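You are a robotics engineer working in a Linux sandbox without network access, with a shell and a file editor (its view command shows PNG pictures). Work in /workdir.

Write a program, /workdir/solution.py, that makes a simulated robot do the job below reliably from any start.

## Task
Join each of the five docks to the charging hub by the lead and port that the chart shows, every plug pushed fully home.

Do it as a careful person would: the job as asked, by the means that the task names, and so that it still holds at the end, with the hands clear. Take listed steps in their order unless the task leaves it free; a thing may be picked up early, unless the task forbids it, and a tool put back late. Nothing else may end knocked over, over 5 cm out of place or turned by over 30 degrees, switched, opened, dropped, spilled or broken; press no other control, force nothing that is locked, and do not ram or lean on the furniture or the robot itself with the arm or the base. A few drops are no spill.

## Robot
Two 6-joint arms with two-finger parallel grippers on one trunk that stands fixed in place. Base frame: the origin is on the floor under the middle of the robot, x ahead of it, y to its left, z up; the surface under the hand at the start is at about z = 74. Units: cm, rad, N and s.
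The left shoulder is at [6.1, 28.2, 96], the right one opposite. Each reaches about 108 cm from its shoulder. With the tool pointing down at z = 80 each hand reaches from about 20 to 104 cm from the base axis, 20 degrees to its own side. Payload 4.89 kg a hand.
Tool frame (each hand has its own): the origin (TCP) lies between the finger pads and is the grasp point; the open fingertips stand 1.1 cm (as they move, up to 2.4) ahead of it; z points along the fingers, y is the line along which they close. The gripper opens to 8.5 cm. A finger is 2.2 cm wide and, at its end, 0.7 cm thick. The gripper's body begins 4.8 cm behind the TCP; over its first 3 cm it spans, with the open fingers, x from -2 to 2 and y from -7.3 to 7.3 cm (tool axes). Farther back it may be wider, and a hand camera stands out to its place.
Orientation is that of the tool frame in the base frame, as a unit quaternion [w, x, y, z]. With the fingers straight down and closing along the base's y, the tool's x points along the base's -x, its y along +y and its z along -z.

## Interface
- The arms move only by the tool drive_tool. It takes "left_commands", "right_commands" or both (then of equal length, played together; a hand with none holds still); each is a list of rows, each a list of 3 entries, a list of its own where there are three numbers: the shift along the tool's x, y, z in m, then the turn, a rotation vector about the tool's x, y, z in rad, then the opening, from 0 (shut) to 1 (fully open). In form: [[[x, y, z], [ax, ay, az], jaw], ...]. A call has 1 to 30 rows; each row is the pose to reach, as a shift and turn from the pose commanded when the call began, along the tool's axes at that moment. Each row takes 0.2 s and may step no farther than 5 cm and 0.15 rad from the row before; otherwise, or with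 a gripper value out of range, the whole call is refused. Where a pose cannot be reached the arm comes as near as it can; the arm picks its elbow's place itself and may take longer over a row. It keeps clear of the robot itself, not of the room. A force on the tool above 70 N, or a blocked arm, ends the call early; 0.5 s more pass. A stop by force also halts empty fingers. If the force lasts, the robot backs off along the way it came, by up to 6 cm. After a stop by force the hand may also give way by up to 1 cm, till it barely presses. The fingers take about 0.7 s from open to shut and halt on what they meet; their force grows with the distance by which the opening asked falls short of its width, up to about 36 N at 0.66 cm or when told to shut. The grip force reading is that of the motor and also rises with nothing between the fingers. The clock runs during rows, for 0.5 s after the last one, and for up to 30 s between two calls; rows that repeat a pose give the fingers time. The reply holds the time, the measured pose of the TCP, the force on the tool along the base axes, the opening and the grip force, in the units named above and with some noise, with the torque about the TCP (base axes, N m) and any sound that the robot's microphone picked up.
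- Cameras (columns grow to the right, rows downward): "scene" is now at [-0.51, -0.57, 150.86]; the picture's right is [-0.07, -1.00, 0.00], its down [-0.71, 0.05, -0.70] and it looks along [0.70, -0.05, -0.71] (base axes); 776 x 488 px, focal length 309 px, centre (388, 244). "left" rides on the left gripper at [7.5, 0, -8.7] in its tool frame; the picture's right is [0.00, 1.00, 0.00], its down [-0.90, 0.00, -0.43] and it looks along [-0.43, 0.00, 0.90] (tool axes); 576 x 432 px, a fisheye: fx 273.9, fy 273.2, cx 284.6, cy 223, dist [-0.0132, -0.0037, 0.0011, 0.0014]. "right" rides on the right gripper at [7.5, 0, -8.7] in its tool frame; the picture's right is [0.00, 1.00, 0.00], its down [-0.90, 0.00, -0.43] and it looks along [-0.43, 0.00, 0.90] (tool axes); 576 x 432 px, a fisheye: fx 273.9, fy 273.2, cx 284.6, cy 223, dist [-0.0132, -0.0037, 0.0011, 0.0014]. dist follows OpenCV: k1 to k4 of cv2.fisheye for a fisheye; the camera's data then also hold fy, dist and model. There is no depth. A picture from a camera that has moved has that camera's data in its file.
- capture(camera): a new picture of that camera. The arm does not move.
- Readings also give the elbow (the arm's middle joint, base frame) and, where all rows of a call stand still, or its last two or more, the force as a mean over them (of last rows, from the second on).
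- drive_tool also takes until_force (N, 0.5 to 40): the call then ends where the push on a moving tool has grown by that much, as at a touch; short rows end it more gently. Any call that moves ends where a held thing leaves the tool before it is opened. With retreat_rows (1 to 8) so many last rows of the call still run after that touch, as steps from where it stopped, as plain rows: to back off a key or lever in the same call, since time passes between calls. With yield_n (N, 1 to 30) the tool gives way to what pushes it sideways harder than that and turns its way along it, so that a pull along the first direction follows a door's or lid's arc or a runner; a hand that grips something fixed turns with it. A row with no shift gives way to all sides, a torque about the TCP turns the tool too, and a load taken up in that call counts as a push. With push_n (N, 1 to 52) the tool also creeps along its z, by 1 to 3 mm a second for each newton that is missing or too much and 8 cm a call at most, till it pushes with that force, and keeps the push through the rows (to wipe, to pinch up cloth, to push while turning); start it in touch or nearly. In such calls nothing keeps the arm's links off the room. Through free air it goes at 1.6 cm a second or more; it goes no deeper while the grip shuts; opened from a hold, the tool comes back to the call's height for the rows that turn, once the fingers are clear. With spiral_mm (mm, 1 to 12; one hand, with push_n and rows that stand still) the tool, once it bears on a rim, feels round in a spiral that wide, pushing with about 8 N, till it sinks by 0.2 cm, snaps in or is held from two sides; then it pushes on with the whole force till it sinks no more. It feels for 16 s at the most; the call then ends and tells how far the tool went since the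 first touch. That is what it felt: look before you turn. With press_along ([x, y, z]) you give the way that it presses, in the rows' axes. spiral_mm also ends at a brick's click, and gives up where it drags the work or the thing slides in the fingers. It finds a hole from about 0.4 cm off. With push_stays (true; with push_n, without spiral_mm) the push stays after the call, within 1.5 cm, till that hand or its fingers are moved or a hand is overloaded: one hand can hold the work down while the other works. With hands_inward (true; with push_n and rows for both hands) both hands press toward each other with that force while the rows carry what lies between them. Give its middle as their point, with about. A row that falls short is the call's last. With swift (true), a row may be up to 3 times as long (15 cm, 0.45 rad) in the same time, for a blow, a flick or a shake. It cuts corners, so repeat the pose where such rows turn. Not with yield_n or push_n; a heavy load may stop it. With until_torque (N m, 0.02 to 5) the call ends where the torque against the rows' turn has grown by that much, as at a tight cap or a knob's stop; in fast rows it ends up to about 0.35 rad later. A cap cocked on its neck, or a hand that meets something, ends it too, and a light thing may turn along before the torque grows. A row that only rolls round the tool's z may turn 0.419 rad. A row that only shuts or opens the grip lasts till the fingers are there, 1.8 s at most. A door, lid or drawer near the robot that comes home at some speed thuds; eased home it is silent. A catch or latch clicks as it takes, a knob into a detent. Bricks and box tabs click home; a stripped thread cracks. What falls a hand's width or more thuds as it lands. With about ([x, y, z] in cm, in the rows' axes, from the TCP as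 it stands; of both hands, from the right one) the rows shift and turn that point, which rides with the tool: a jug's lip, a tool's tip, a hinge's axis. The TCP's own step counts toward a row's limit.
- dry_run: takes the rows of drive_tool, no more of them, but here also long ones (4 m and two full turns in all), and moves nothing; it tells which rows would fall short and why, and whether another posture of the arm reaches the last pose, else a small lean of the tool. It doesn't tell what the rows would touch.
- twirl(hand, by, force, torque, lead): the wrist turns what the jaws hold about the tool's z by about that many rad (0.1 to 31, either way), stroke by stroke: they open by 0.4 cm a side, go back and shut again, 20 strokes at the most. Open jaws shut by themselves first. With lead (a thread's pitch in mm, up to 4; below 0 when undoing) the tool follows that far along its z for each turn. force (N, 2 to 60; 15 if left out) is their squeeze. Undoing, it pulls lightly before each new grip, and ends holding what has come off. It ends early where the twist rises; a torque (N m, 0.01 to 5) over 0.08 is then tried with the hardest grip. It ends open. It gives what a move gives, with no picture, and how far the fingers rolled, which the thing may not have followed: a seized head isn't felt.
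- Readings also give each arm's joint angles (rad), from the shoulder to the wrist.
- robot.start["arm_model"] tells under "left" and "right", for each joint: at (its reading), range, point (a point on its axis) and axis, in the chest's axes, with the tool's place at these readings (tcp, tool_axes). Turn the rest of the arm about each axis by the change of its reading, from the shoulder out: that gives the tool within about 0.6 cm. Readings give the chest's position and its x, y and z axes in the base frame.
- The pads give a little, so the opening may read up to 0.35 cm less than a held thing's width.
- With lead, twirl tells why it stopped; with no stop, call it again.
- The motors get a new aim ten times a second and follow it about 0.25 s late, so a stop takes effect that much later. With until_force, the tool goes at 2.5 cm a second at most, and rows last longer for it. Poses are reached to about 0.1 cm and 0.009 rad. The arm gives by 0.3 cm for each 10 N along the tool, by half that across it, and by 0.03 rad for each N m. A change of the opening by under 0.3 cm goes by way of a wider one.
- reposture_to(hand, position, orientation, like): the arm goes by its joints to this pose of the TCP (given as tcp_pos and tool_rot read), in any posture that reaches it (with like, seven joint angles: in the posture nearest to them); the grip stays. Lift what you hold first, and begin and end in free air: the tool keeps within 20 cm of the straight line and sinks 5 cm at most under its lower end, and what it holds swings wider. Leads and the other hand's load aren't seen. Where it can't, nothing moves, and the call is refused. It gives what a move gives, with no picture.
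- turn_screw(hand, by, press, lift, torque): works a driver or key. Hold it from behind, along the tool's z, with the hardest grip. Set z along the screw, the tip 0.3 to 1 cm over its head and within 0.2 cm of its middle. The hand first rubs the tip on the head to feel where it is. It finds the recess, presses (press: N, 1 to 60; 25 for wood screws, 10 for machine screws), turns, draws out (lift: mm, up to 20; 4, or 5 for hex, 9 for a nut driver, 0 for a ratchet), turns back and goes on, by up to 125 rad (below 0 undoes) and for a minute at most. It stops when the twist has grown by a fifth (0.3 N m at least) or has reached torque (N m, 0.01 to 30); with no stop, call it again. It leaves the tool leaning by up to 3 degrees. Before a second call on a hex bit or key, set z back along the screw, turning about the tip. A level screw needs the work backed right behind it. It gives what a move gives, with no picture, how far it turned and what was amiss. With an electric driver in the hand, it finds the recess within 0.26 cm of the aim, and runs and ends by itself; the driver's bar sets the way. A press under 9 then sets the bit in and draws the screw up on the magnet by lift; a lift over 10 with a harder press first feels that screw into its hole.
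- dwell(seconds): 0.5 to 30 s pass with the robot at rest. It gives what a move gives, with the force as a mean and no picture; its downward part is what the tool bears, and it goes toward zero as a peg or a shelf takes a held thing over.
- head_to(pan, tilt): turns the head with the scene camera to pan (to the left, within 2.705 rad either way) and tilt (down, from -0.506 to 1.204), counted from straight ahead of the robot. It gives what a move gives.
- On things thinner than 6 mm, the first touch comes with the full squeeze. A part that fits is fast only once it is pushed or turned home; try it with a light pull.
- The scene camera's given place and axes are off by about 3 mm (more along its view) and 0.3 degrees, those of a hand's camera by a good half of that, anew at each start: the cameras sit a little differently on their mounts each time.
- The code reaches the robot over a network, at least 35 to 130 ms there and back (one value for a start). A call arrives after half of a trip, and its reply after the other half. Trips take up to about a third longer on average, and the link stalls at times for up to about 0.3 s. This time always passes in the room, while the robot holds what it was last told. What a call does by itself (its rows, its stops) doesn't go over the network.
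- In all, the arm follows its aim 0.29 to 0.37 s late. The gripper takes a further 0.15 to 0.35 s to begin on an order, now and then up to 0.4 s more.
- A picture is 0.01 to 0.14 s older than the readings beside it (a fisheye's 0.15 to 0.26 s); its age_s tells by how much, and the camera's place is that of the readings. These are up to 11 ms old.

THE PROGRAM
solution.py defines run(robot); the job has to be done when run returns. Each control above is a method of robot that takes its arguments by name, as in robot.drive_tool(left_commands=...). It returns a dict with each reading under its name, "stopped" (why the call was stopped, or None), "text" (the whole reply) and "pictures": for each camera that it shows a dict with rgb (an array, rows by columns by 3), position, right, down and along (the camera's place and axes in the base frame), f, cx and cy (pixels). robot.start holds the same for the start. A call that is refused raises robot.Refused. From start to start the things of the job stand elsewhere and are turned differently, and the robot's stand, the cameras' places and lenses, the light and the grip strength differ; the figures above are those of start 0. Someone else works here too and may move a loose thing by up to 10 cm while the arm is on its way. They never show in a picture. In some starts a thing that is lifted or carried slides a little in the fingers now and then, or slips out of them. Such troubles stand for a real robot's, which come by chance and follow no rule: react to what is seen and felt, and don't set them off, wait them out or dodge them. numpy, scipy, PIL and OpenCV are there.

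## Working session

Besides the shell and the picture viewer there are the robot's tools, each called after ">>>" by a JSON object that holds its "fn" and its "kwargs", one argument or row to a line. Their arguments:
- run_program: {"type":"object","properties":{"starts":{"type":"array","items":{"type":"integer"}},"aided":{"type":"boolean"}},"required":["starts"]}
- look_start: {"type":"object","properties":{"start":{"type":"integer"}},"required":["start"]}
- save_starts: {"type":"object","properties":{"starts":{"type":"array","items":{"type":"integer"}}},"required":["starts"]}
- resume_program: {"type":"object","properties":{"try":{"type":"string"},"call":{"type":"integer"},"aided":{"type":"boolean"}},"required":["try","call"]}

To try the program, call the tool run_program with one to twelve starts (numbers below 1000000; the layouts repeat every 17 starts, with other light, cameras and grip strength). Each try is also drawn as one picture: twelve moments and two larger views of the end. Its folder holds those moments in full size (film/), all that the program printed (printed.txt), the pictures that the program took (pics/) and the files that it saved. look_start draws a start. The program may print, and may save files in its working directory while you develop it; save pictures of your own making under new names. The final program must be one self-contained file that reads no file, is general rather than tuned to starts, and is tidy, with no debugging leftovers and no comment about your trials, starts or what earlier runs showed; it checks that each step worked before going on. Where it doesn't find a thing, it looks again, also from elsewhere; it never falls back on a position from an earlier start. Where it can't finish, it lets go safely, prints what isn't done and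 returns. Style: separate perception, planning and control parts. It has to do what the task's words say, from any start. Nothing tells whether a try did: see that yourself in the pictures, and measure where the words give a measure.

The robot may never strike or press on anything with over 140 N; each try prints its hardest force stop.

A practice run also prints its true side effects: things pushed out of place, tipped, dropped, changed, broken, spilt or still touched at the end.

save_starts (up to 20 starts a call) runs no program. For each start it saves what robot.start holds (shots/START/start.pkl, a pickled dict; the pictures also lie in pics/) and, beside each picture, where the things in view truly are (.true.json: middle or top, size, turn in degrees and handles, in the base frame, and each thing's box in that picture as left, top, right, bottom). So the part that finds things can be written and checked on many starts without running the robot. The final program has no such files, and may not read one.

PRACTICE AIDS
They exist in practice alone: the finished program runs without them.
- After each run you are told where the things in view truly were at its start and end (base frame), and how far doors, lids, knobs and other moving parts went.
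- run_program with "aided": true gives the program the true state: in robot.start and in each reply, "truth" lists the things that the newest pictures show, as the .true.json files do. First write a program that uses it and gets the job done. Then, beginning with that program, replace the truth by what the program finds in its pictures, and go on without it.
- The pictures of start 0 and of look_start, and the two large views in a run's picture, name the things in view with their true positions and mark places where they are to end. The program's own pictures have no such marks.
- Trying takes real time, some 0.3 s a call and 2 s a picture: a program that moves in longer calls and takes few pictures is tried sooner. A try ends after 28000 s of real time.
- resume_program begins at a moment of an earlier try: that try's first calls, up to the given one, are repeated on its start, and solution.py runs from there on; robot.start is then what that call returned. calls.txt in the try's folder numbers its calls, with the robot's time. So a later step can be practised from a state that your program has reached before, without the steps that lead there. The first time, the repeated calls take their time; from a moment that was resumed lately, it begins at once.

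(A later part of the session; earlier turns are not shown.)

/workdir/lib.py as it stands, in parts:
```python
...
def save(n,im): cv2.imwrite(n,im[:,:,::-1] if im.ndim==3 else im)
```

>>> {"fn": "run_program", "kwargs": {
  "starts": [204,205,206,207,208,209,210,211,212]
}}

```text
start 204: the program ran to its end; ended at 846 s after 477 calls; force stops 0; side effects: none; picture: runs/030_start204/film.png
truly, at the start (base frame, cm): yellow lead middle [61.5, 6.0, 74.2]; yellow wide plug middle [69.6, 15.5, 74.4], turned -59.0 degrees; yellow small plug middle [73.6, 8.6, 74.4], turned -59.0 degrees; blue lead middle [67.0, 28.8, 74.2]; blue wide plug middle [78.2, 34.3, 74.4], turned -82.0 degrees; blue small plug middle [79.1, 26.3, 74.4], turned -82.0 degrees; white lead middle [61.7, -20.5, 74.2]; white wide plug middle [70.3, -11.4, 74.4], turned -62.0 degrees; white small plug middle [74.0, -18.4, 74.4], turned -62.0 degrees; red lead middle [66.4, -5.2, 74.2]; red wide plug middle [77.1, 1.3, 74.4], turned -77.0 degrees; red small plug middle [78.8, -6.5, 74.4], turned -77.0 degrees; green lead middle [63.7, -32.7, 74.2]; green wide plug middle [74.8, -26.8, 74.4], turned -80.0 degrees; green small plug middle [76.0, -34.7, 74.4], turned -80.0 degrees
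truly, at the end (base frame, cm): yellow lead middle [80.0, 17.7, 77.8]; yellow wide plug middle [83.7, 8.6, 78.0], turned -90.0 degrees; yellow small plug middle [83.6, 33.0, 78.0], turned -90.0 degrees; blue lead middle [73.5, 18.3, 76.1]; blue wide plug middle [83.7, 12.2, 78.0], turned -90.0 degrees; blue small plug middle [83.6, 22.5, 78.0], turned -90.0 degrees; white lead middle [72.6, -3.6, 76.0]; white wide plug middle [83.7, 5.0, 78.0], turned -90.0 degrees; white small plug middle [83.6, -12.5, 78.0], turned -90.0 degrees; red lead middle [72.9, -12.4, 75.8]; red wide plug middle [83.7, -2.2, 78.0], turned -90.0 degrees; red small plug middle [83.6, -22.5, 78.0], turned -90.0 degrees; green lead middle [76.4, -15.5, 77.1]; green wide plug middle [83.7, 1.4, 78.0], turned -90.0 degrees; green small plug middle [83.6, -32.5, 78.0], turned -90.0 degrees

start 205: the program ran to its end; ended at 798 s after 452 calls; force stops 0; side effects: none; picture: runs/030_start205/film.png
truly, at the start (base frame, cm): yellow lead middle [55.7, -8.1, 74.2]; yellow wide plug middle [66.5, -2.2, 74.4], turned -80.0 degrees; yellow small plug middle [68.2, -10.0, 74.4], turned -81.0 degrees; blue lead middle [47.1, 14.8, 74.2]; blue wide plug middle [58.9, 19.0, 74.4], turned -89.0 degrees; blue small plug middle [58.8, 11.0, 74.4], turned -89.0 degrees; white lead middle [53.4, -25.2, 74.2]; white wide plug middle [65.6, -22.3, 74.4], turned -95.0 degrees; white small plug middle [64.8, -30.2, 74.4], turned -95.0 degrees; red lead middle [56.2, -9.5, 74.4]; red wide plug middle [69.0, -6.3, 74.4], turned -91.0 degrees; red small plug middle [66.9, -14.2, 74.4], turned -93.0 degrees; green lead middle [53.7, -47.4, 74.2]; green wide plug middle [63.6,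 -39.7, 74.4], turned -71.0 degrees; green small plug middle [66.1, -47.3, 74.4], turned -71.0 degrees
truly, at the end (base frame, cm): yellow lead middle [65.3, 10.2, 76.8]; yellow wide plug middle [73.7, -1.4, 78.0], turned -90.0 degrees; yellow small plug middle [73.6, 23.0, 78.0], turned -90.0 degrees; blue lead middle [63.3, 8.0, 75.9]; blue wide plug middle [73.7, 2.2, 78.0], turned -90.0 degrees; blue small plug middle [73.6, 12.5, 78.0], turned -90.0 degrees; white lead middle [62.6, -13.8, 75.9]; white wide plug middle [73.7, -5.0, 78.0], turned -90.0 degrees; white small plug middle [73.6, -22.5, 78.0], turned -90.0 degrees; red lead middle [63.3, -23.1, 76.1]; red wide plug middle [73.7, -12.2, 78.0], turned -90.0 degrees; red small plug middle [73.6, -32.5, 78.0], turned -90.0 degrees; green lead middle [66.4, -25.5, 76.8]; green wide plug middle [73.7, -8.6, 78.0], turned -90.0 degrees; green small plug middle [73.6, -42.5, 78.0], turned -90.0 degrees

start 206: the program ran to its end; ended at 701 s after 433 calls; force stops 0; side effects: none; picture: runs/030_start206/film.png
truly, at the start (base frame, cm): yellow lead middle [68.2, 13.0, 74.3]; yellow wide plug middle [80.4, 17.5, 74.4], turned -97.0 degrees; yellow small plug middle [79.3, 9.6, 74.4], turned -97.0 degrees; blue lead middle [56.3, 9.5, 74.2]; blue wide plug middle [65.9, 17.5, 74.4], turned -69.0 degrees; blue small plug middle [68.6, 9.9, 74.4], turned -69.0 degrees; white lead middle [65.4, -16.4, 74.2]; white wide plug middle [77.9, -15.5, 74.4], turned -105.0 degrees; white small plug middle [75.8, -23.2, 74.4], turned -105.0 degrees; red lead middle [67.1, -1.8, 74.2]; red wide plug middle [79.6, -0.8, 74.4], turned -104.0 degrees; red small plug middle [77.5,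 -8.5, 74.4], turned -104.0 degrees; green lead middle [65.9, -38.4, 74.2]; green wide plug middle [77.2, -33.1, 74.4], turned -83.0 degrees; green small plug middle [78.0, -41.0, 74.4], turned -83.0 degrees
truly, at the end (base frame, cm): yellow lead middle [76.0, 15.5, 76.6]; yellow wide plug middle [83.7, 3.6, 78.0], turned -90.0 degrees; yellow small plug middle [83.6, 28.0, 78.0], turned -90.0 degrees; blue lead middle [73.3, 13.1, 76.2]; blue wide plug middle [83.7, 7.2, 78.0], turned -90.0 degrees; blue small plug middle [83.6, 17.5, 78.0], turned -90.0 degrees; white lead middle [72.6, -9.2, 76.0]; white wide plug middle [83.7, 0.1, 78.0], turned -90.0 degrees; white small plug middle [83.6, -17.5, 78.0], turned -90.0 degrees; red lead middle [72.9, -17.3, 75.9]; red wide plug middle [83.7, -7.1, 78.0], turned -90.0 degrees; red small plug middle [83.6, -27.4, 78.0], turned -90.0 degrees; green lead middle [76.4, -20.4, 77.0]; green wide plug middle [83.7, -3.6, 78.0], turned -90.0 degrees; green small plug middle [83.6, -37.4, 78.0], turned -91.0 degrees

start 207: the program ran to its end; ended at 641 s after 367 calls; force stops 0; side effects: none; picture: runs/030_start207/film.png
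truly, at the start (base frame, cm): yellow lead middle [68.8, 19.5, 74.2]; yellow wide plug middle [81.2, 20.7, 74.4], turned -103.0 degrees; yellow small plug middle [79.3, 13.0, 74.4], turned -103.0 degrees; blue lead middle [58.9, 34.1, 74.2]; blue wide plug middle [69.9, 40.1, 74.4], turned -80.0 degrees; blue small plug middle [71.1, 32.2, 74.4], turned -80.0 degrees; white lead middle [59.0, -4.1, 74.3]; white wide plug middle [69.0, 3.5, 74.4], turned -71.0 degrees; white small plug middle [71.4, -4.1, 74.4], turned -71.0 degrees; red lead middle [68.3, -6.4, 74.2]; red wide plug middle [78.3, 1.0, 74.4], turned -72.0 degrees; red small plug middle [80.7, -6.6, 74.4], turned -72.0 degrees; green lead middle [61.3, -24.8, 74.2]; green wide plug middle [72.7, -19.6, 74.4], turned -84.0 degrees; green small plug middle [73.4, -27.6, 74.4], turned -84.0 degrees
truly, at the end (base frame, cm): yellow lead middle [76.0, 25.6, 76.5]; yellow wide plug middle [83.7, 13.6, 78.0], turned -90.0 degrees; yellow small plug middle [83.6, 38.0, 78.0], turned -90.0 degrees; blue lead middle [73.4, 24.0, 76.1]; blue wide plug middle [83.7, 17.2, 78.0], turned -90.0 degrees; blue small plug middle [83.6, 27.5, 78.0], turned -90.0 degrees; white lead middle [72.6, 1.1, 76.0]; white wide plug middle [83.7, 10.0, 78.0], turned -90.0 degrees; white small plug middle [83.6, -7.5, 78.0], turned -90.0 degrees; red lead middle [72.9, -7.5, 75.9]; red wide plug middle [83.7, 2.8, 78.0], turned -90.0 degrees; red small plug middle [83.6, -17.5, 78.0], turned -90.0 degrees; green lead middle [76.4, -10.5, 77.2]; green wide plug middle [83.7, 6.4, 78.0], turned -90.0 degrees; green small plug middle [83.6, -27.5, 78.0], turned -90.0 degrees

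start 208: the program ran to its end; ended at 794 s after 444 calls; force stops 0; side effects: none; picture: runs/030_start208/film.png
truly, at the start (base frame, cm): yellow lead middle [59.1, 18.2, 74.2]; yellow wide plug middle [70.8, 23.1, 74.4], turned -84.0 degrees; yellow small plug middle [70.9, 15.4, 74.4], turned -87.0 degrees; blue lead middle [54.8, 30.8, 74.4]; blue wide plug middle [65.4, 32.3, 74.5], turned 100.0 degrees; blue small plug middle [62.3, 20.8, 74.5], turned 38.0 degrees; white lead middle [50.6, -7.8, 74.2]; white wide plug middle [61.6, -2.0, 74.4], turned -81.0 degrees; white small plug middle [62.8, -9.9, 74.4], turned -81.0 degrees; red lead middle [61.1, 2.8, 74.2]; red wide plug middle [71.2, 9.4, 74.4], turned -70.0 degrees; red small plug middle [73.8, 1.9, 74.4], turned -70.0 degrees; green lead middle [53.1, -27.6, 74.2]; green wide plug middle [63.9, -21.5, 74.4], turned -79.0 degrees; green small plug middle [65.3, -29.4, 74.4], turned -79.0 degrees
truly, at the end (base frame, cm): yellow lead middle [71.1, 25.7, 76.3]; yellow wide plug middle [78.7, 13.6, 78.0], turned -90.0 degrees; yellow small plug middle [78.6, 38.0, 78.0], turned -90.0 degrees; blue lead middle [70.9, 16.7, 76.9]; blue wide plug middle [78.7, 17.2, 78.0], turned 90.0 degrees; blue small plug middle [78.6, 27.5, 78.0], turned 90.0 degrees; white lead middle [67.9, 1.6, 76.0]; white wide plug middle [78.7, 10.0, 78.0], turned -90.0 degrees; white small plug middle [78.6, -7.5, 78.0], turned -90.0 degrees; red lead middle [68.0, -6.7, 75.9]; red wide plug middle [78.7, 2.8, 78.0], turned -90.0 degrees; red small plug middle [78.6, -17.5, 78.0], turned -90.0 degrees; green lead middle [71.4, -10.5, 77.1]; green wide plug middle [78.7, 6.4, 78.0],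 turned -90.0 degrees; green small plug middle [78.6, -27.5, 78.0], turned -90.0 degrees

start 209: the program ran to its end; ended at 795 s after 456 calls; force stops 0; side effects: none; picture: runs/030_start209/film.png
truly, at the start (base frame, cm): yellow lead middle [55.8, 9.0, 74.4]; yellow wide plug middle [65.8, 16.0, 74.5], turned -74.0 degrees; yellow small plug middle [68.4, 8.5, 74.5], turned -75.0 degrees; blue lead middle [59.8, 37.7, 74.2]; blue wide plug middle [72.3, 36.9, 74.4], turned -113.0 degrees; blue small plug middle [69.1, 29.5, 74.4], turned -113.0 degrees; white lead middle [61.2, -10.1, 74.2]; white wide plug middle [73.7, -9.1, 74.4], turned -104.0 degrees; white small plug middle [71.6, -16.8, 74.4], turned -104.0 degrees; red lead middle [62.2, 11.1, 74.2]; red wide plug middle [74.7, 10.7, 74.4], turned -111.0 degrees; red small plug middle [71.7, 3.2, 74.4], turned -111.0 degrees; green lead middle [52.7, -37.1, 74.2]; green wide plug middle [59.5, -26.6, 74.4], turned -52.0 degrees; green small plug middle [64.3, -33.0, 74.4], turned -52.0 degrees
truly, at the end (base frame, cm): yellow lead middle [69.8, 21.5, 77.6]; yellow wide plug middle [78.7, 8.6, 78.0], turned -90.0 degrees; yellow small plug middle [78.6, 33.1, 78.0], turned -90.0 degrees; blue lead middle [68.4, 17.9, 76.0]; blue wide plug middle [78.7, 12.3, 78.0], turned -90.0 degrees; blue small plug middle [78.6, 22.6, 78.0], turned -90.0 degrees; white lead middle [67.6, -3.5, 76.0]; white wide plug middle [78.7, 5.1, 78.0], turned -90.0 degrees; white small plug middle [78.6, -12.4, 78.0], turned -90.0 degrees; red lead middle [68.0, -12.2, 75.8]; red wide plug middle [78.7, -2.2, 78.0], turned -90.0 degrees; red small plug middle [78.6, -22.5, 78.0],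 turned -90.0 degrees; green lead middle [71.4, -15.5, 77.1]; green wide plug middle [78.7, 1.4, 78.0], turned -90.0 degrees; green small plug middle [78.6, -32.5, 78.0], turned -90.0 degrees

start 210: the program ran to its end; ended at 639 s after 378 calls; force stops 0; side effects: none; picture: runs/030_start210/film.png
truly, at the start (base frame, cm): yellow lead middle [54.1, 17.5, 74.3]; yellow wide plug middle [65.1, 26.4, 74.4], turned -63.0 degrees; yellow small plug middle [64.5, 17.7, 74.5], turned -60.0 degrees; blue lead middle [61.2, 42.8, 74.2]; blue wide plug middle [73.5, 40.8, 74.4], turned -118.0 degrees; blue small plug middle [69.7, 33.8, 74.4], turned -118.0 degrees; white lead middle [53.2, -4.3, 74.2]; white wide plug middle [64.5, 1.2, 74.4], turned -83.0 degrees; white small plug middle [65.4, -6.8, 74.4], turned -83.0 degrees; red lead middle [62.0, 9.7, 74.2]; red wide plug middle [74.2, 11.3, 74.4], turned -101.0 degrees; red small plug middle [72.9, 3.5, 74.4], turned -102.0 degrees; green lead middle [54.5, -21.9, 74.2]; green wide plug middle [65.4, -15.8, 74.4], turned -79.0 degrees; green small plug middle [66.8, -23.6, 74.4], turned -79.0 degrees
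truly, at the end (base frame, cm): yellow lead middle [71.2, 30.0, 77.5]; yellow wide plug middle [78.7, 18.6, 78.0], turned -90.0 degrees; yellow small plug middle [78.6, 43.0, 78.0], turned -90.0 degrees; blue lead middle [68.5, 28.1, 76.0]; blue wide plug middle [78.7, 22.2, 78.0], turned -90.0 degrees; blue small plug middle [78.6, 32.5, 78.0], turned -90.0 degrees; white lead middle [67.6, 6.0, 75.9]; white wide plug middle [78.7, 15.0, 78.0], turned -90.0 degrees; white small plug middle [78.6, -2.5, 78.0], turned -90.0 degrees; red lead middle [67.9, -2.2, 75.9]; red wide plug middle [78.7, 7.8, 78.0], turned -90.0 degrees; red small plug middle [78.6, -12.5, 78.0], turned -90.0 degrees; green lead middle [71.4, -5.5, 77.1]; green wide plug middle [78.7, 11.4, 78.0], turned -90.0 degrees; green small plug middle [78.6, -22.5, 78.0], turned -90.0 degrees

start 211: the program ran to its end; ended at 726 s after 408 calls; force stops 0; side effects: none; picture: runs/030_start211/film.png
truly, at the start (base frame, cm): yellow lead middle [57.8, 17.9, 74.2]; yellow wide plug middle [70.3, 18.8, 74.4], turned -104.0 degrees; yellow small plug middle [68.2, 11.1, 74.4], turned -104.0 degrees; blue lead middle [52.3, 30.6, 74.2]; blue wide plug middle [64.5, 33.4, 74.4], turned -96.0 degrees; blue small plug middle [63.6, 25.5, 74.4], turned -96.0 degrees; white lead middle [51.4, -6.3, 74.2]; white wide plug middle [62.2, -0.1, 74.4], turned -79.0 degrees; white small plug middle [63.7, -8.0, 74.4], turned -79.0 degrees; red lead middle [63.4, 3.3, 74.4]; red wide plug middle [75.8, 3.9, 74.4], turned -107.0 degrees; red small plug middle [73.3, -3.7, 74.4], turned -107.0 degrees; green lead middle [49.3, -17.3, 74.2]; green wide plug middle [61.8, -16.3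, 74.4], turned -104.0 degrees; green small plug middle [59.7, -24.0, 74.4], turned -104.0 degrees; charging chart middle [99.2, -11.6, 92.9], turned -92.0 degrees
truly, at the end (base frame, cm): yellow lead middle [68.8, 20.3, 76.2]; yellow wide plug middle [78.7, 8.6, 78.0], turned 90.0 degrees; yellow small plug middle [78.6, 33.0, 78.0], turned -90.0 degrees; blue lead middle [68.4, 16.8, 76.2]; blue wide plug middle [78.7, 12.2, 78.0], turned -90.0 degrees; blue small plug middle [78.6, 22.5, 78.0], turned -90.0 degrees; white lead middle [67.8, -2.9, 76.0]; white wide plug middle [78.7, 5.0, 78.0], turned -90.0 degrees; white small plug middle [78.6, -12.5, 78.0], turned -90.0 degrees; red lead middle [67.9, -12.8, 76.0]; red wide plug middle [78.7, -2.2, 78.0], turned -90.0 degrees; red small plug middle [78.6, -22.5, 78.0], turned -90.0 degrees; green lead middle [71.4, -15.5, 77.2]; green wide plug middle [78.7, 1.4, 78.0], turned -90.0 degrees; green small plug middle [78.6, -32.5, 78.0], turned -90.0 degrees

start 212: the program ran to its end; ended at 754 s after 441 calls; force stops 0; side effects: none; picture: runs/030_start212/film.png
truly, at the start (base frame, cm): yellow lead middle [60.9, 3.5, 74.2]; yellow wide plug middle [73.3, 4.7, 74.4], turned -103.0 degrees; yellow small plug middle [71.4, -3.0, 74.4], turned -103.0 degrees; blue lead middle [59.7, 20.2, 74.2]; blue wide plug middle [72.1, 18.6, 74.4], turned -116.0 degrees; blue small plug middle [68.5, 11.4, 74.4], turned -116.0 degrees; white lead middle [62.0, -16.9, 74.2]; white wide plug middle [74.5, -16.6, 74.4], turned -107.0 degrees; white small plug middle [72.0, -24.2, 74.4], turned -107.0 degrees; red lead middle [67.3, -1.4, 74.3]; red wide plug middle [79.8, 3.3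, 74.4], turned -104.0 degrees; red small plug middle [77.7, -4.4, 74.4], turned -104.0 degrees; green lead middle [62.2, -30.5, 74.2]; green wide plug middle [74.7, -30.6, 74.4], turned -109.0 degrees; green small plug middle [72.0, -38.1, 74.4], turned -109.0 degrees
truly, at the end (base frame, cm): yellow lead middle [74.5, 15.7, 77.3]; yellow wide plug middle [83.7, 3.6, 78.0], turned -90.0 degrees; yellow small plug middle [83.6, 28.0, 78.0], turned -90.0 degrees; blue lead middle [73.5, 12.9, 75.9]; blue wide plug middle [83.7, 7.3, 78.0], turned -90.0 degrees; blue small plug middle [83.6, 17.5, 78.0], turned -90.0 degrees; white lead middle [72.6, -8.7, 76.0]; white wide plug middle [83.7, 0.1, 78.0], turned -90.0 degrees; white small plug middle [83.6, -17.4, 78.0], turned -90.0 degrees; red lead middle [73.3, -19.1, 75.8]; red wide plug middle [83.7, -7.1, 78.0], turned -90.0 degrees; red small plug middle [83.6, -27.4, 78.0], turned -90.0 degrees; green lead middle [76.5, -20.5, 76.9]; green wide plug middle [83.7, -3.5, 78.0], turned -90.0 degrees; green small plug middle [83.6, -37.5, 78.0], turned -90.0 degrees
```

View /workdir/runs/030_start204/film.png

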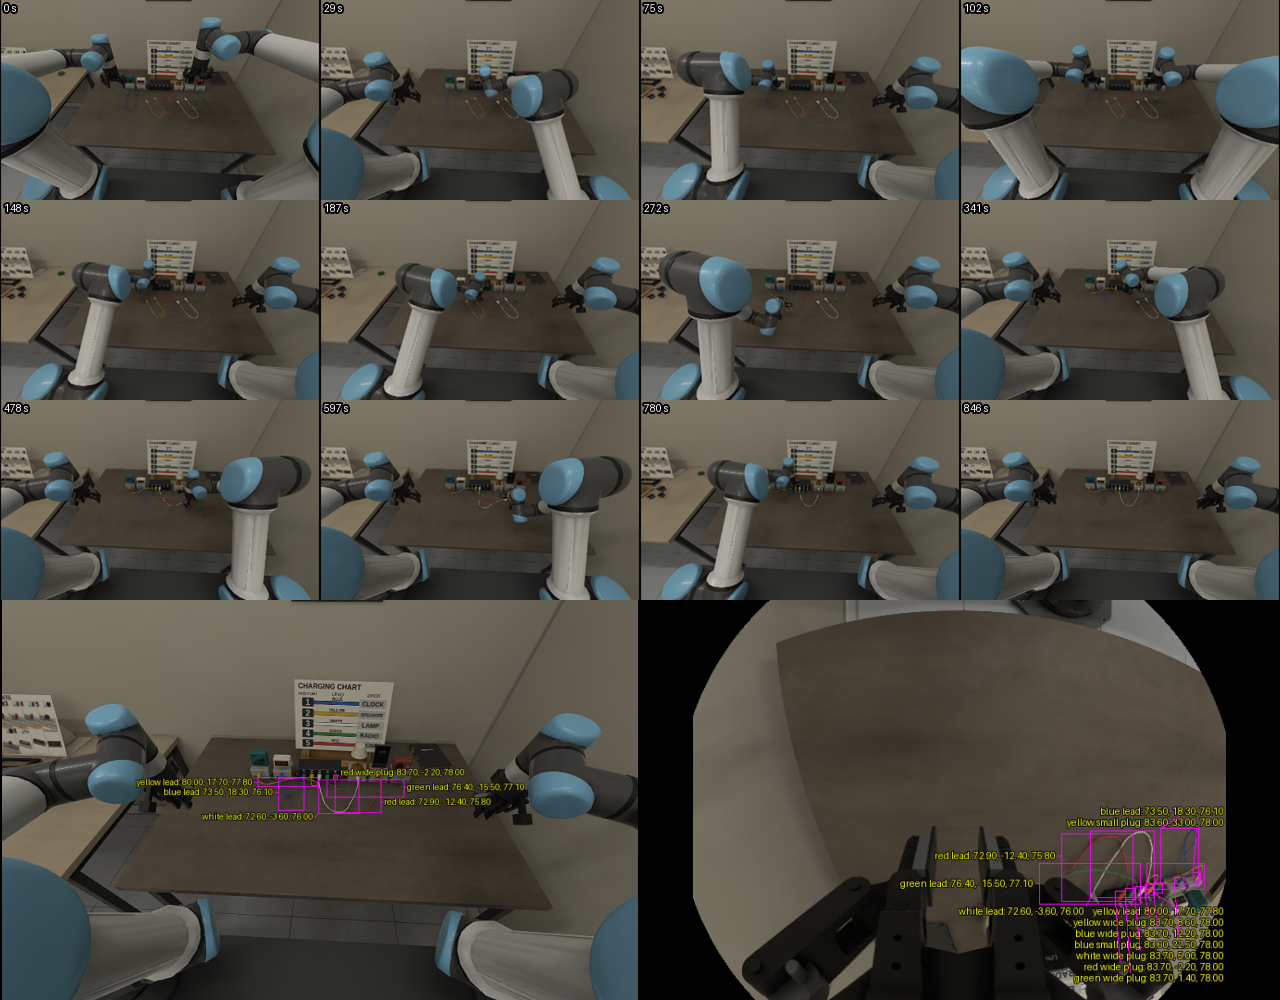

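>>> {"fn": "run_program", "kwargs": {
  "starts": [213,214,215,216,217,218,219,220]
}}

```text
start 213: the program ran to its end; ended at 837 s after 507 calls; force stops 0; side effects: none; picture: runs/031_start213/film.png
truly, at the start (base frame, cm): yellow lead middle [55.8, 17.1, 74.2]; yellow wide plug middle [67.4, 21.8, 74.4], turned -87.0 degrees; yellow small plug middle [67.7, 13.8, 74.4], turned -87.0 degrees; blue lead middle [47.6, 30.7, 74.2]; blue wide plug middle [59.7, 33.8, 74.4], turned -95.0 degrees; blue small plug middle [59.0, 25.8, 74.4], turned -95.0 degrees; white lead middle [49.3, -2.3, 74.2]; white wide plug middle [61.2, -1.5, 74.4], turned -103.0 degrees; white small plug middle [60.1, -9.0, 74.4], turned -103.0 degrees; red lead middle [54.9, -1.8, 74.3]; red wide plug middle [66.4, 3.2, 74.4], turned -85.0 degrees; red small plug middle [67.0, -4.8, 74.4], turned -85.0 degrees; green lead middle [58.3, -27.2, 74.2]; green wide plug middle [70.6, -24.8, 74.4], turned -98.0 degrees; green small plug middle [69.4, -32.7, 74.4], turned -98.0 degrees; charging chart middle [95.0, 0.2, 92.9], turned -89.0 degrees
truly, at the end (base frame, cm): yellow lead middle [66.0, 20.6, 76.5]; yellow wide plug middle [73.7, 8.6, 78.0], turned -90.0 degrees; yellow small plug middle [73.6, 33.0, 78.0], turned -90.0 degrees; blue lead middle [63.4, 17.5, 76.1]; blue wide plug middle [73.7, 12.3, 78.0], turned -90.0 degrees; blue small plug middle [73.6, 22.5, 78.0], turned -90.0 degrees; white lead middle [62.6, -3.6, 76.0]; white wide plug middle [73.7, 5.0, 78.0], turned -90.0 degrees; white small plug middle [73.6, -12.4, 78.0], turned -90.0 degrees; red lead middle [62.9, -12.5, 75.8]; red wide plug middle [73.7, -2.1, 78.0],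 turned -90.0 degrees; red small plug middle [73.6, -22.4, 78.0], turned -90.0 degrees; green lead middle [66.4, -15.5, 77.1]; green wide plug middle [73.7, 1.4, 78.0], turned -90.0 degrees; green small plug middle [73.6, -32.4, 78.0], turned -90.0 degrees

start 214: the program ran to its end; ended at 861 s after 507 calls; force stops 0; side effects: none; picture: runs/031_start214/film.png
truly, at the start (base frame, cm): yellow lead middle [58.3, 18.5, 74.2]; yellow wide plug middle [69.3, 24.5, 74.4], turned -80.0 degrees; yellow small plug middle [70.5, 16.6, 74.4], turned -80.0 degrees; blue lead middle [58.5, 31.5, 74.2]; blue wide plug middle [68.0, 39.6, 74.4], turned -68.0 degrees; blue small plug middle [70.8, 32.1, 74.4], turned -68.0 degrees; white lead middle [63.9, 1.3, 74.2]; white wide plug middle [75.6, 5.6, 74.4], turned -89.0 degrees; white small plug middle [75.7, -2.4, 74.4], turned -89.0 degrees; red lead middle [57.1, 4.2, 74.3]; red wide plug middle [69.4, 6.9, 74.4], turned -96.0 degrees; red small plug middle [68.1, -1.0, 74.4], turned -96.0 degrees; green lead middle [48.7, -19.7, 74.2]; green wide plug middle [61.2, -19.4, 74.4], turned -107.0 degrees; green small plug middle [58.7, -27.0, 74.4], turned -107.0 degrees
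truly, at the end (base frame, cm): yellow lead middle [77.2, 21.6, 79.2]; yellow wide plug middle [78.7, 13.6, 78.1], turned -90.0 degrees; yellow small plug middle [78.6, 38.0, 78.0], turned -90.0 degrees; blue lead middle [69.8, 24.9, 76.5]; blue wide plug middle [78.7, 17.2, 78.0], turned -90.0 degrees; blue small plug middle [78.6, 27.5, 78.0], turned -90.0 degrees; white lead middle [67.6, 1.2, 75.9]; white wide plug middle [78.7, 10.0, 78.0], turned -90.0 degrees; white small plug middle [78.6, -7.5, 78.0], turned -90.0 degrees; red lead middle [67.9, -7.2, 76.1]; red wide plug middle [78.7, 2.8, 78.0], turned -90.0 degrees; red small plug middle [78.6, -17.5, 78.0], turned -90.0 degrees; green lead middle [71.4, -10.5, 76.8]; green wide plug middle [78.7, 6.4, 78.0], turned -90.0 degrees; green small plug middle [78.6, -27.5, 78.0], turned -90.0 degrees

start 215: the program ran to its end; ended at 831 s after 505 calls; force stops 0; side effects: none; picture: runs/031_start215/film.png
truly, at the start (base frame, cm): yellow lead middle [50.6, 13.6, 74.3]; yellow wide plug middle [63.3, 17.7, 74.4], turned -86.0 degrees; yellow small plug middle [61.5, 10.0, 74.4], turned -87.0 degrees; blue lead middle [58.0, 31.2, 74.2]; blue wide plug middle [70.0, 34.8, 74.4], turned -92.0 degrees; blue small plug middle [69.5, 26.8, 74.4], turned -92.0 degrees; white lead middle [51.8, -17.6, 74.2]; white wide plug middle [61.8, -10.1, 74.4], turned -72.0 degrees; white small plug middle [64.2, -17.7, 74.4], turned -72.0 degrees; red lead middle [57.6, 10.5, 74.2]; red wide plug middle [70.5, 12.0, 74.4], turned -101.0 degrees; red small plug middle [67.8, 4.2, 74.4], turned -98.0 degrees; green lead middle [52.0, -30.6, 74.2]; green wide plug middle [64.0, -27.0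, 74.4], turned -92.0 degrees; green small plug middle [63.6, -34.9, 74.4], turned -92.0 degrees; charging chart middle [96.6, 10.2, 92.9], turned -83.0 degrees
truly, at the end (base frame, cm): yellow lead middle [65.9, 20.7, 76.9]; yellow wide plug middle [73.7, 8.6, 78.0], turned -90.0 degrees; yellow small plug middle [73.6, 33.0, 78.0], turned -90.0 degrees; blue lead middle [63.5, 18.1, 76.0]; blue wide plug middle [73.7, 12.2, 78.0], turned -90.0 degrees; blue small plug middle [73.6, 22.5, 78.0], turned -90.0 degrees; white lead middle [62.6, -4.1, 76.0]; white wide plug middle [73.7, 5.0, 78.0], turned -90.0 degrees; white small plug middle [73.6, -12.5, 78.0], turned -90.0 degrees; red lead middle [63.1, -12.8, 75.8]; red wide plug middle [73.7, -2.2, 78.0], turned -90.0 degrees; red small plug middle [73.6, -22.5, 78.0], turned -90.0 degrees; green lead middle [66.3, -15.5, 77.2]; green wide plug middle [73.7, 1.4, 78.0], turned -90.0 degrees; green small plug middle [73.6, -32.5, 78.0], turned -90.0 degrees

start 216: the program ran to its end; ended at 778 s after 465 calls; force stops 0; side effects: none; picture: runs/031_start216/film.png
truly, at the start (base frame, cm): yellow lead middle [63.2, 12.3, 74.3]; yellow wide plug middle [75.5, 14.2, 74.4], turned -99.0 degrees; yellow small plug middle [74.1, 6.5, 74.4], turned -101.0 degrees; blue lead middle [65.0, 21.1, 74.3]; blue wide plug middle [76.9, 26.8, 74.4], turned -80.0 degrees; blue small plug middle [76.1, 19.6, 74.4], turned -73.0 degrees; white lead middle [60.6, -15.1, 74.2]; white wide plug middle [73.0, -16.0, 74.4], turned -113.0 degrees; white small plug middle [69.8, -23.4, 74.4], turned -113.0 degrees; red lead middle [67.2, -9.1, 74.2]; red wide plug middle [77.3, -5.8, 74.4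], turned -72.0 degrees; red small plug middle [79.7, -13.4, 74.4], turned -72.0 degrees; green lead middle [67.6, -40.8, 74.2]; green wide plug middle [76.8, -32.4, 74.4], turned -66.0 degrees; green small plug middle [79.9, -39.8, 74.4], turned -66.0 degrees
truly, at the end (base frame, cm): yellow lead middle [76.5, 15.6, 76.3]; yellow wide plug middle [83.7, 3.6, 78.0], turned -90.0 degrees; yellow small plug middle [83.6, 28.0, 78.0], turned -90.0 degrees; blue lead middle [74.4, 9.2, 76.1]; blue wide plug middle [83.7, 7.2, 78.0], turned -90.0 degrees; blue small plug middle [83.6, 17.5, 78.0], turned -90.0 degrees; white lead middle [72.6, -8.9, 76.0]; white wide plug middle [83.7, 0.0, 78.0], turned -90.0 degrees; white small plug middle [83.6, -17.5, 78.0], turned -90.0 degrees; red lead middle [73.3, -15.5, 76.1]; red wide plug middle [83.7, -7.2, 78.0], turned -90.0 degrees; red small plug middle [83.6, -27.5, 78.0], turned -90.0 degrees; green lead middle [76.3, -20.5, 77.1]; green wide plug middle [83.7, -3.6, 78.0], turned -90.0 degrees; green small plug middle [83.6, -37.5, 78.0], turned -91.0 degrees

start 217: the program ran to its end; ended at 810 s after 475 calls; force stops 0; side effects: none; picture: runs/031_start217/film.png
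truly, at the start (base frame, cm): yellow lead middle [60.2, 29.9, 74.2]; yellow wide plug middle [72.3, 32.1, 74.4], turned -101.0 degrees; yellow small plug middle [71.3, 24.1, 74.4], turned -99.0 degrees; blue lead middle [51.6, 39.4, 74.3]; blue wide plug middle [64.7, 40.4, 74.4], turned -105.0 degrees; blue small plug middle [60.8, 30.9, 74.5], turned -110.0 degrees; white lead middle [53.0, -1.6, 74.3]; white wide plug middle [59.9, 9.0, 74.5], turned -52.0 degrees; white small plug middle [64.7, 2.3, 74.4], turned -53.0 degrees; red lead middle [62.6, 8.0, 74.2]; red wide plug middle [73.9, 13.4, 74.4], turned -83.0 degrees; red small plug middle [74.8, 5.5, 74.4], turned -83.0 degrees; green lead middle [60.3, -28.6, 74.2]; green wide plug middle [69.2, -19.8, 74.4], turned -64.0 degrees; green small plug middle [72.6, -27.1, 74.4], turned -64.0 degrees
truly, at the end (base frame, cm): yellow lead middle [70.8, 30.6, 76.3]; yellow wide plug middle [78.7, 18.6, 78.0], turned -90.0 degrees; yellow small plug middle [78.6, 43.0, 78.0], turned -90.0 degrees; blue lead middle [68.4, 27.0, 76.1]; blue wide plug middle [78.7, 22.2, 78.0], turned -90.0 degrees; blue small plug middle [78.6, 32.5, 78.0], turned -90.0 degrees; white lead middle [67.6, 6.0, 76.1]; white wide plug middle [78.7, 15.0, 78.0], turned -90.0 degrees; white small plug middle [78.6, -2.5, 78.0], turned -90.0 degrees; red lead middle [67.9, -2.5, 75.8]; red wide plug middle [78.7, 7.8, 78.0], turned -90.0 degrees; red small plug middle [78.6, -12.5, 78.0], turned -90.0 degrees; green lead middle [71.4, -5.5, 77.0]; green wide plug middle [78.7, 11.4, 78.0], turned -90.0 degrees; green small plug middle [78.6, -22.5, 78.0], turned -90.0 degrees

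start 218: the program ran to its end; ended at 755 s after 444 calls; force stops 0; side effects: none; picture: runs/031_start218/film.png
truly, at the start (base frame, cm): yellow lead middle [60.4, 13.0, 74.2]; yellow wide plug middle [70.3, 20.6, 74.4], turned -71.0 degrees; yellow small plug middle [72.8, 13.0, 74.4], turned -71.0 degrees; blue lead middle [58.1, 28.0, 74.2]; blue wide plug middle [68.6, 34.7, 74.4], turned -76.0 degrees; blue small plug middle [70.4, 26.8, 74.4], turned -76.0 degrees; white lead middle [55.7, -6.7, 74.3]; white wide plug middle [67.1, -1.3, 74.4], turned -86.0 degrees; white small plug middle [67.8, -9.4, 74.4], turned -82.0 degrees; red lead middle [61.5, 0.5, 74.2]; red wide plug middle [73.0, 5.2, 74.4], turned -85.0 degrees; red small plug middle [73.5, -2.8, 74.4], turned -85.0 degrees; green lead middle [61.7, -34.5, 74.2]; green wide plug middle [71.8, -27.2, 74.4], turned -73.0 degrees; green small plug middle [74.0, -34.8, 74.4], turned -73.0 degrees; charging chart middle [101.4, -5.4, 92.9], turned -102.0 degrees
truly, at the end (base frame, cm): yellow lead middle [71.1, 20.6, 76.5]; yellow wide plug middle [78.7, 8.6, 78.1], turned -90.0 degrees; yellow small plug middle [78.6, 33.0, 78.0], turned -90.0 degrees; blue lead middle [67.5, 18.1, 76.7]; blue wide plug middle [78.7, 12.2, 78.0], turned -90.0 degrees; blue small plug middle [78.6, 22.5, 78.0], turned 90.0 degrees; white lead middle [68.1, -6.1, 75.9]; white wide plug middle [78.7, 5.0, 78.0], turned -90.0 degrees; white small plug middle [78.6, -12.5, 78.0], turned -90.0 degrees; red lead middle [68.3, -10.5, 76.1]; red wide plug middle [78.7, -2.2, 78.0], turned -90.0 degrees; red small plug middle [78.6, -22.5, 78.0], turned -90.0 degrees; green lead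 middle [71.4, -15.5, 77.2]; green wide plug middle [78.7, 1.4, 78.0], turned -90.0 degrees; green small plug middle [78.6, -32.5, 78.0], turned -90.0 degrees

start 219: the program ran to its end; ended at 707 s after 429 calls; force stops 0; side effects: none; picture: runs/031_start219/film.png
truly, at the start (base frame, cm): yellow lead middle [61.4, 19.7, 74.3]; yellow wide plug middle [72.6, 26.1, 74.4], turned -80.0 degrees; yellow small plug middle [73.3, 17.8, 74.5], turned -77.0 degrees; blue lead middle [60.7, 30.8, 74.2]; blue wide plug middle [68.8, 40.3, 74.4], turned -59.0 degrees; blue small plug middle [72.8, 33.3, 74.4], turned -59.0 degrees; white lead middle [54.7, -13.0, 74.2]; white wide plug middle [65.5, -6.6, 74.4], turned -78.0 degrees; white small plug middle [67.0, -14.4, 74.4], turned -78.0 degrees; red lead middle [61.3, 17.4, 74.4]; red wide plug middle [73.7, 11.7, 74.4], turned -123.0 degrees; red small plug middle [66.0, 7.0, 74.4], turned -130.0 degrees; green lead middle [53.4, -23.0, 74.2]; green wide plug middle [65.6, -20.4, 74.4], turned -96.0 degrees; green small plug middle [64.6, -28.3, 74.4], turned -96.0 degrees
truly, at the end (base frame, cm): yellow lead middle [69.2, 26.0, 77.0]; yellow wide plug middle [78.7, 13.7, 78.0], turned -90.0 degrees; yellow small plug middle [78.6, 38.0, 78.0], turned -90.0 degrees; blue lead middle [68.8, 23.6, 76.5]; blue wide plug middle [78.7, 17.3, 78.0], turned -90.0 degrees; blue small plug middle [78.6, 27.5, 78.0], turned -90.0 degrees; white lead middle [67.9, -0.6, 76.0]; white wide plug middle [78.7, 10.0, 78.0], turned -90.0 degrees; white small plug middle [78.6, -7.4, 78.0], turned -90.0 degrees; red lead middle [68.6, -5.3, 76.2]; red wide plug middle [78.7, 2.8, 78.0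], turned -90.0 degrees; red small plug middle [78.6, -17.5, 78.0], turned -90.0 degrees; green lead middle [71.3, -10.5, 77.1]; green wide plug middle [78.7, 6.4, 78.0], turned -90.0 degrees; green small plug middle [78.6, -27.5, 78.0], turned -91.0 degrees

start 220: the program ran to its end; ended at 655 s after 391 calls; force stops 0; side effects: none; picture: runs/031_start220/film.png
truly, at the start (base frame, cm): yellow lead middle [54.3, 20.6, 74.4]; yellow wide plug middle [66.7, 22.1, 74.4], turned -100.0 degrees; yellow small plug middle [65.0, 14.3, 74.4], turned -99.0 degrees; blue lead middle [53.1, 27.8, 74.2]; blue wide plug middle [62.0, 36.5, 74.4], turned -64.0 degrees; blue small plug middle [65.5, 29.3, 74.4], turned -65.0 degrees; white lead middle [51.4, -2.1, 74.3]; white wide plug middle [62.1, 4.6, 74.4], turned -79.0 degrees; white small plug middle [63.6, -3.2, 74.4], turned -79.0 degrees; red lead middle [59.6, -1.9, 74.2]; red wide plug middle [69.8, 5.6, 74.4], turned -73.0 degrees; red small plug middle [72.0, -2.1, 74.4], turned -73.0 degrees; green lead middle [52.6, -30.7, 74.2]; green wide plug middle [63.5, -24.5, 74.4], turned -79.0 degrees; green small plug middle [64.9, -32.4, 74.4], turned -79.0 degrees
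truly, at the end (base frame, cm): yellow lead middle [65.9, 25.0, 76.8]; yellow wide plug middle [73.7, 13.6, 78.0], turned -90.0 degrees; yellow small plug middle [73.6, 38.0, 78.0], turned -90.0 degrees; blue lead middle [63.7, 24.1, 76.0]; blue wide plug middle [73.7, 17.2, 78.0], turned -90.0 degrees; blue small plug middle [73.6, 27.5, 78.0], turned -90.0 degrees; white lead middle [62.6, 1.4, 76.0]; white wide plug middle [73.7, 10.0, 78.0], turned -90.0 degrees; white small plug middle [73.6, -7.5, 78.0], turned -90.0 degrees; red lead middle [62.9, -7.5, 75.9]; red wide plug middle [73.7, 2.8, 78.0], turned -90.0 degrees; red small plug middle [73.6, -17.5, 78.0], turned -90.0 degrees; green lead middle [66.3, -10.5, 77.2]; green wide plug middle [73.7, 6.4, 78.0], turned -90.0 degrees; green small plug middle [73.6, -27.5, 78.0], turned -90.0 degrees
```

```bash
cd /workdir; wc -c runs/03[01]_*/printed.txt | tail -18; python3 - <<'P'
import glob
from PIL import Image
fs=sorted(glob.glob('runs/031_start214/pics/*.png'))
print(len(fs),fs[-10:])
ims=[Image.open(f).convert('RGB') for f in fs[-10:][:6]]
W,H=ims[0].size
m=Image.new('RGB',(W*3,H*2))
for i,im in enumerate(ims): m.paste(im,((i%3)*W,(i//3)*H))
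m.save('v/a.png')
P
```

```text
0 runs/030_start204/printed.txt
0 runs/030_start205/printed.txt
0 runs/030_start206/printed.txt
0 runs/030_start207/printed.txt
0 runs/030_start208/printed.txt
0 runs/030_start209/printed.txt
0 runs/030_start210/printed.txt
0 runs/030_start211/printed.txt
0 runs/030_start212/printed.txt
0 runs/031_start213/printed.txt
0 runs/031_start214/printed.txt
0 runs/031_start215/printed.txt
0 runs/031_start216/printed.txt
0 runs/031_start217/printed.txt
0 runs/031_start218/printed.txt
0 runs/031_start219/printed.txt
0 runs/031_start220/printed.txt
0 total
129 ['runs/031_start214/pics/540_left.png', 'runs/031_start214/pics/542_left.png', 'runs/031_start214/pics/544_left.png', 'runs/031_start214/pics/546_left.png', 'runs/031_start214/pics/548_left.png', 'runs/031_start214/pics/550_left.png', 'runs/031_start214/pics/552_left.png', 'runs/031_start214/pics/554_right.png', 'runs/031_start214/pics/556_right.png', 'runs/031_start214/pics/558_right.png']
```

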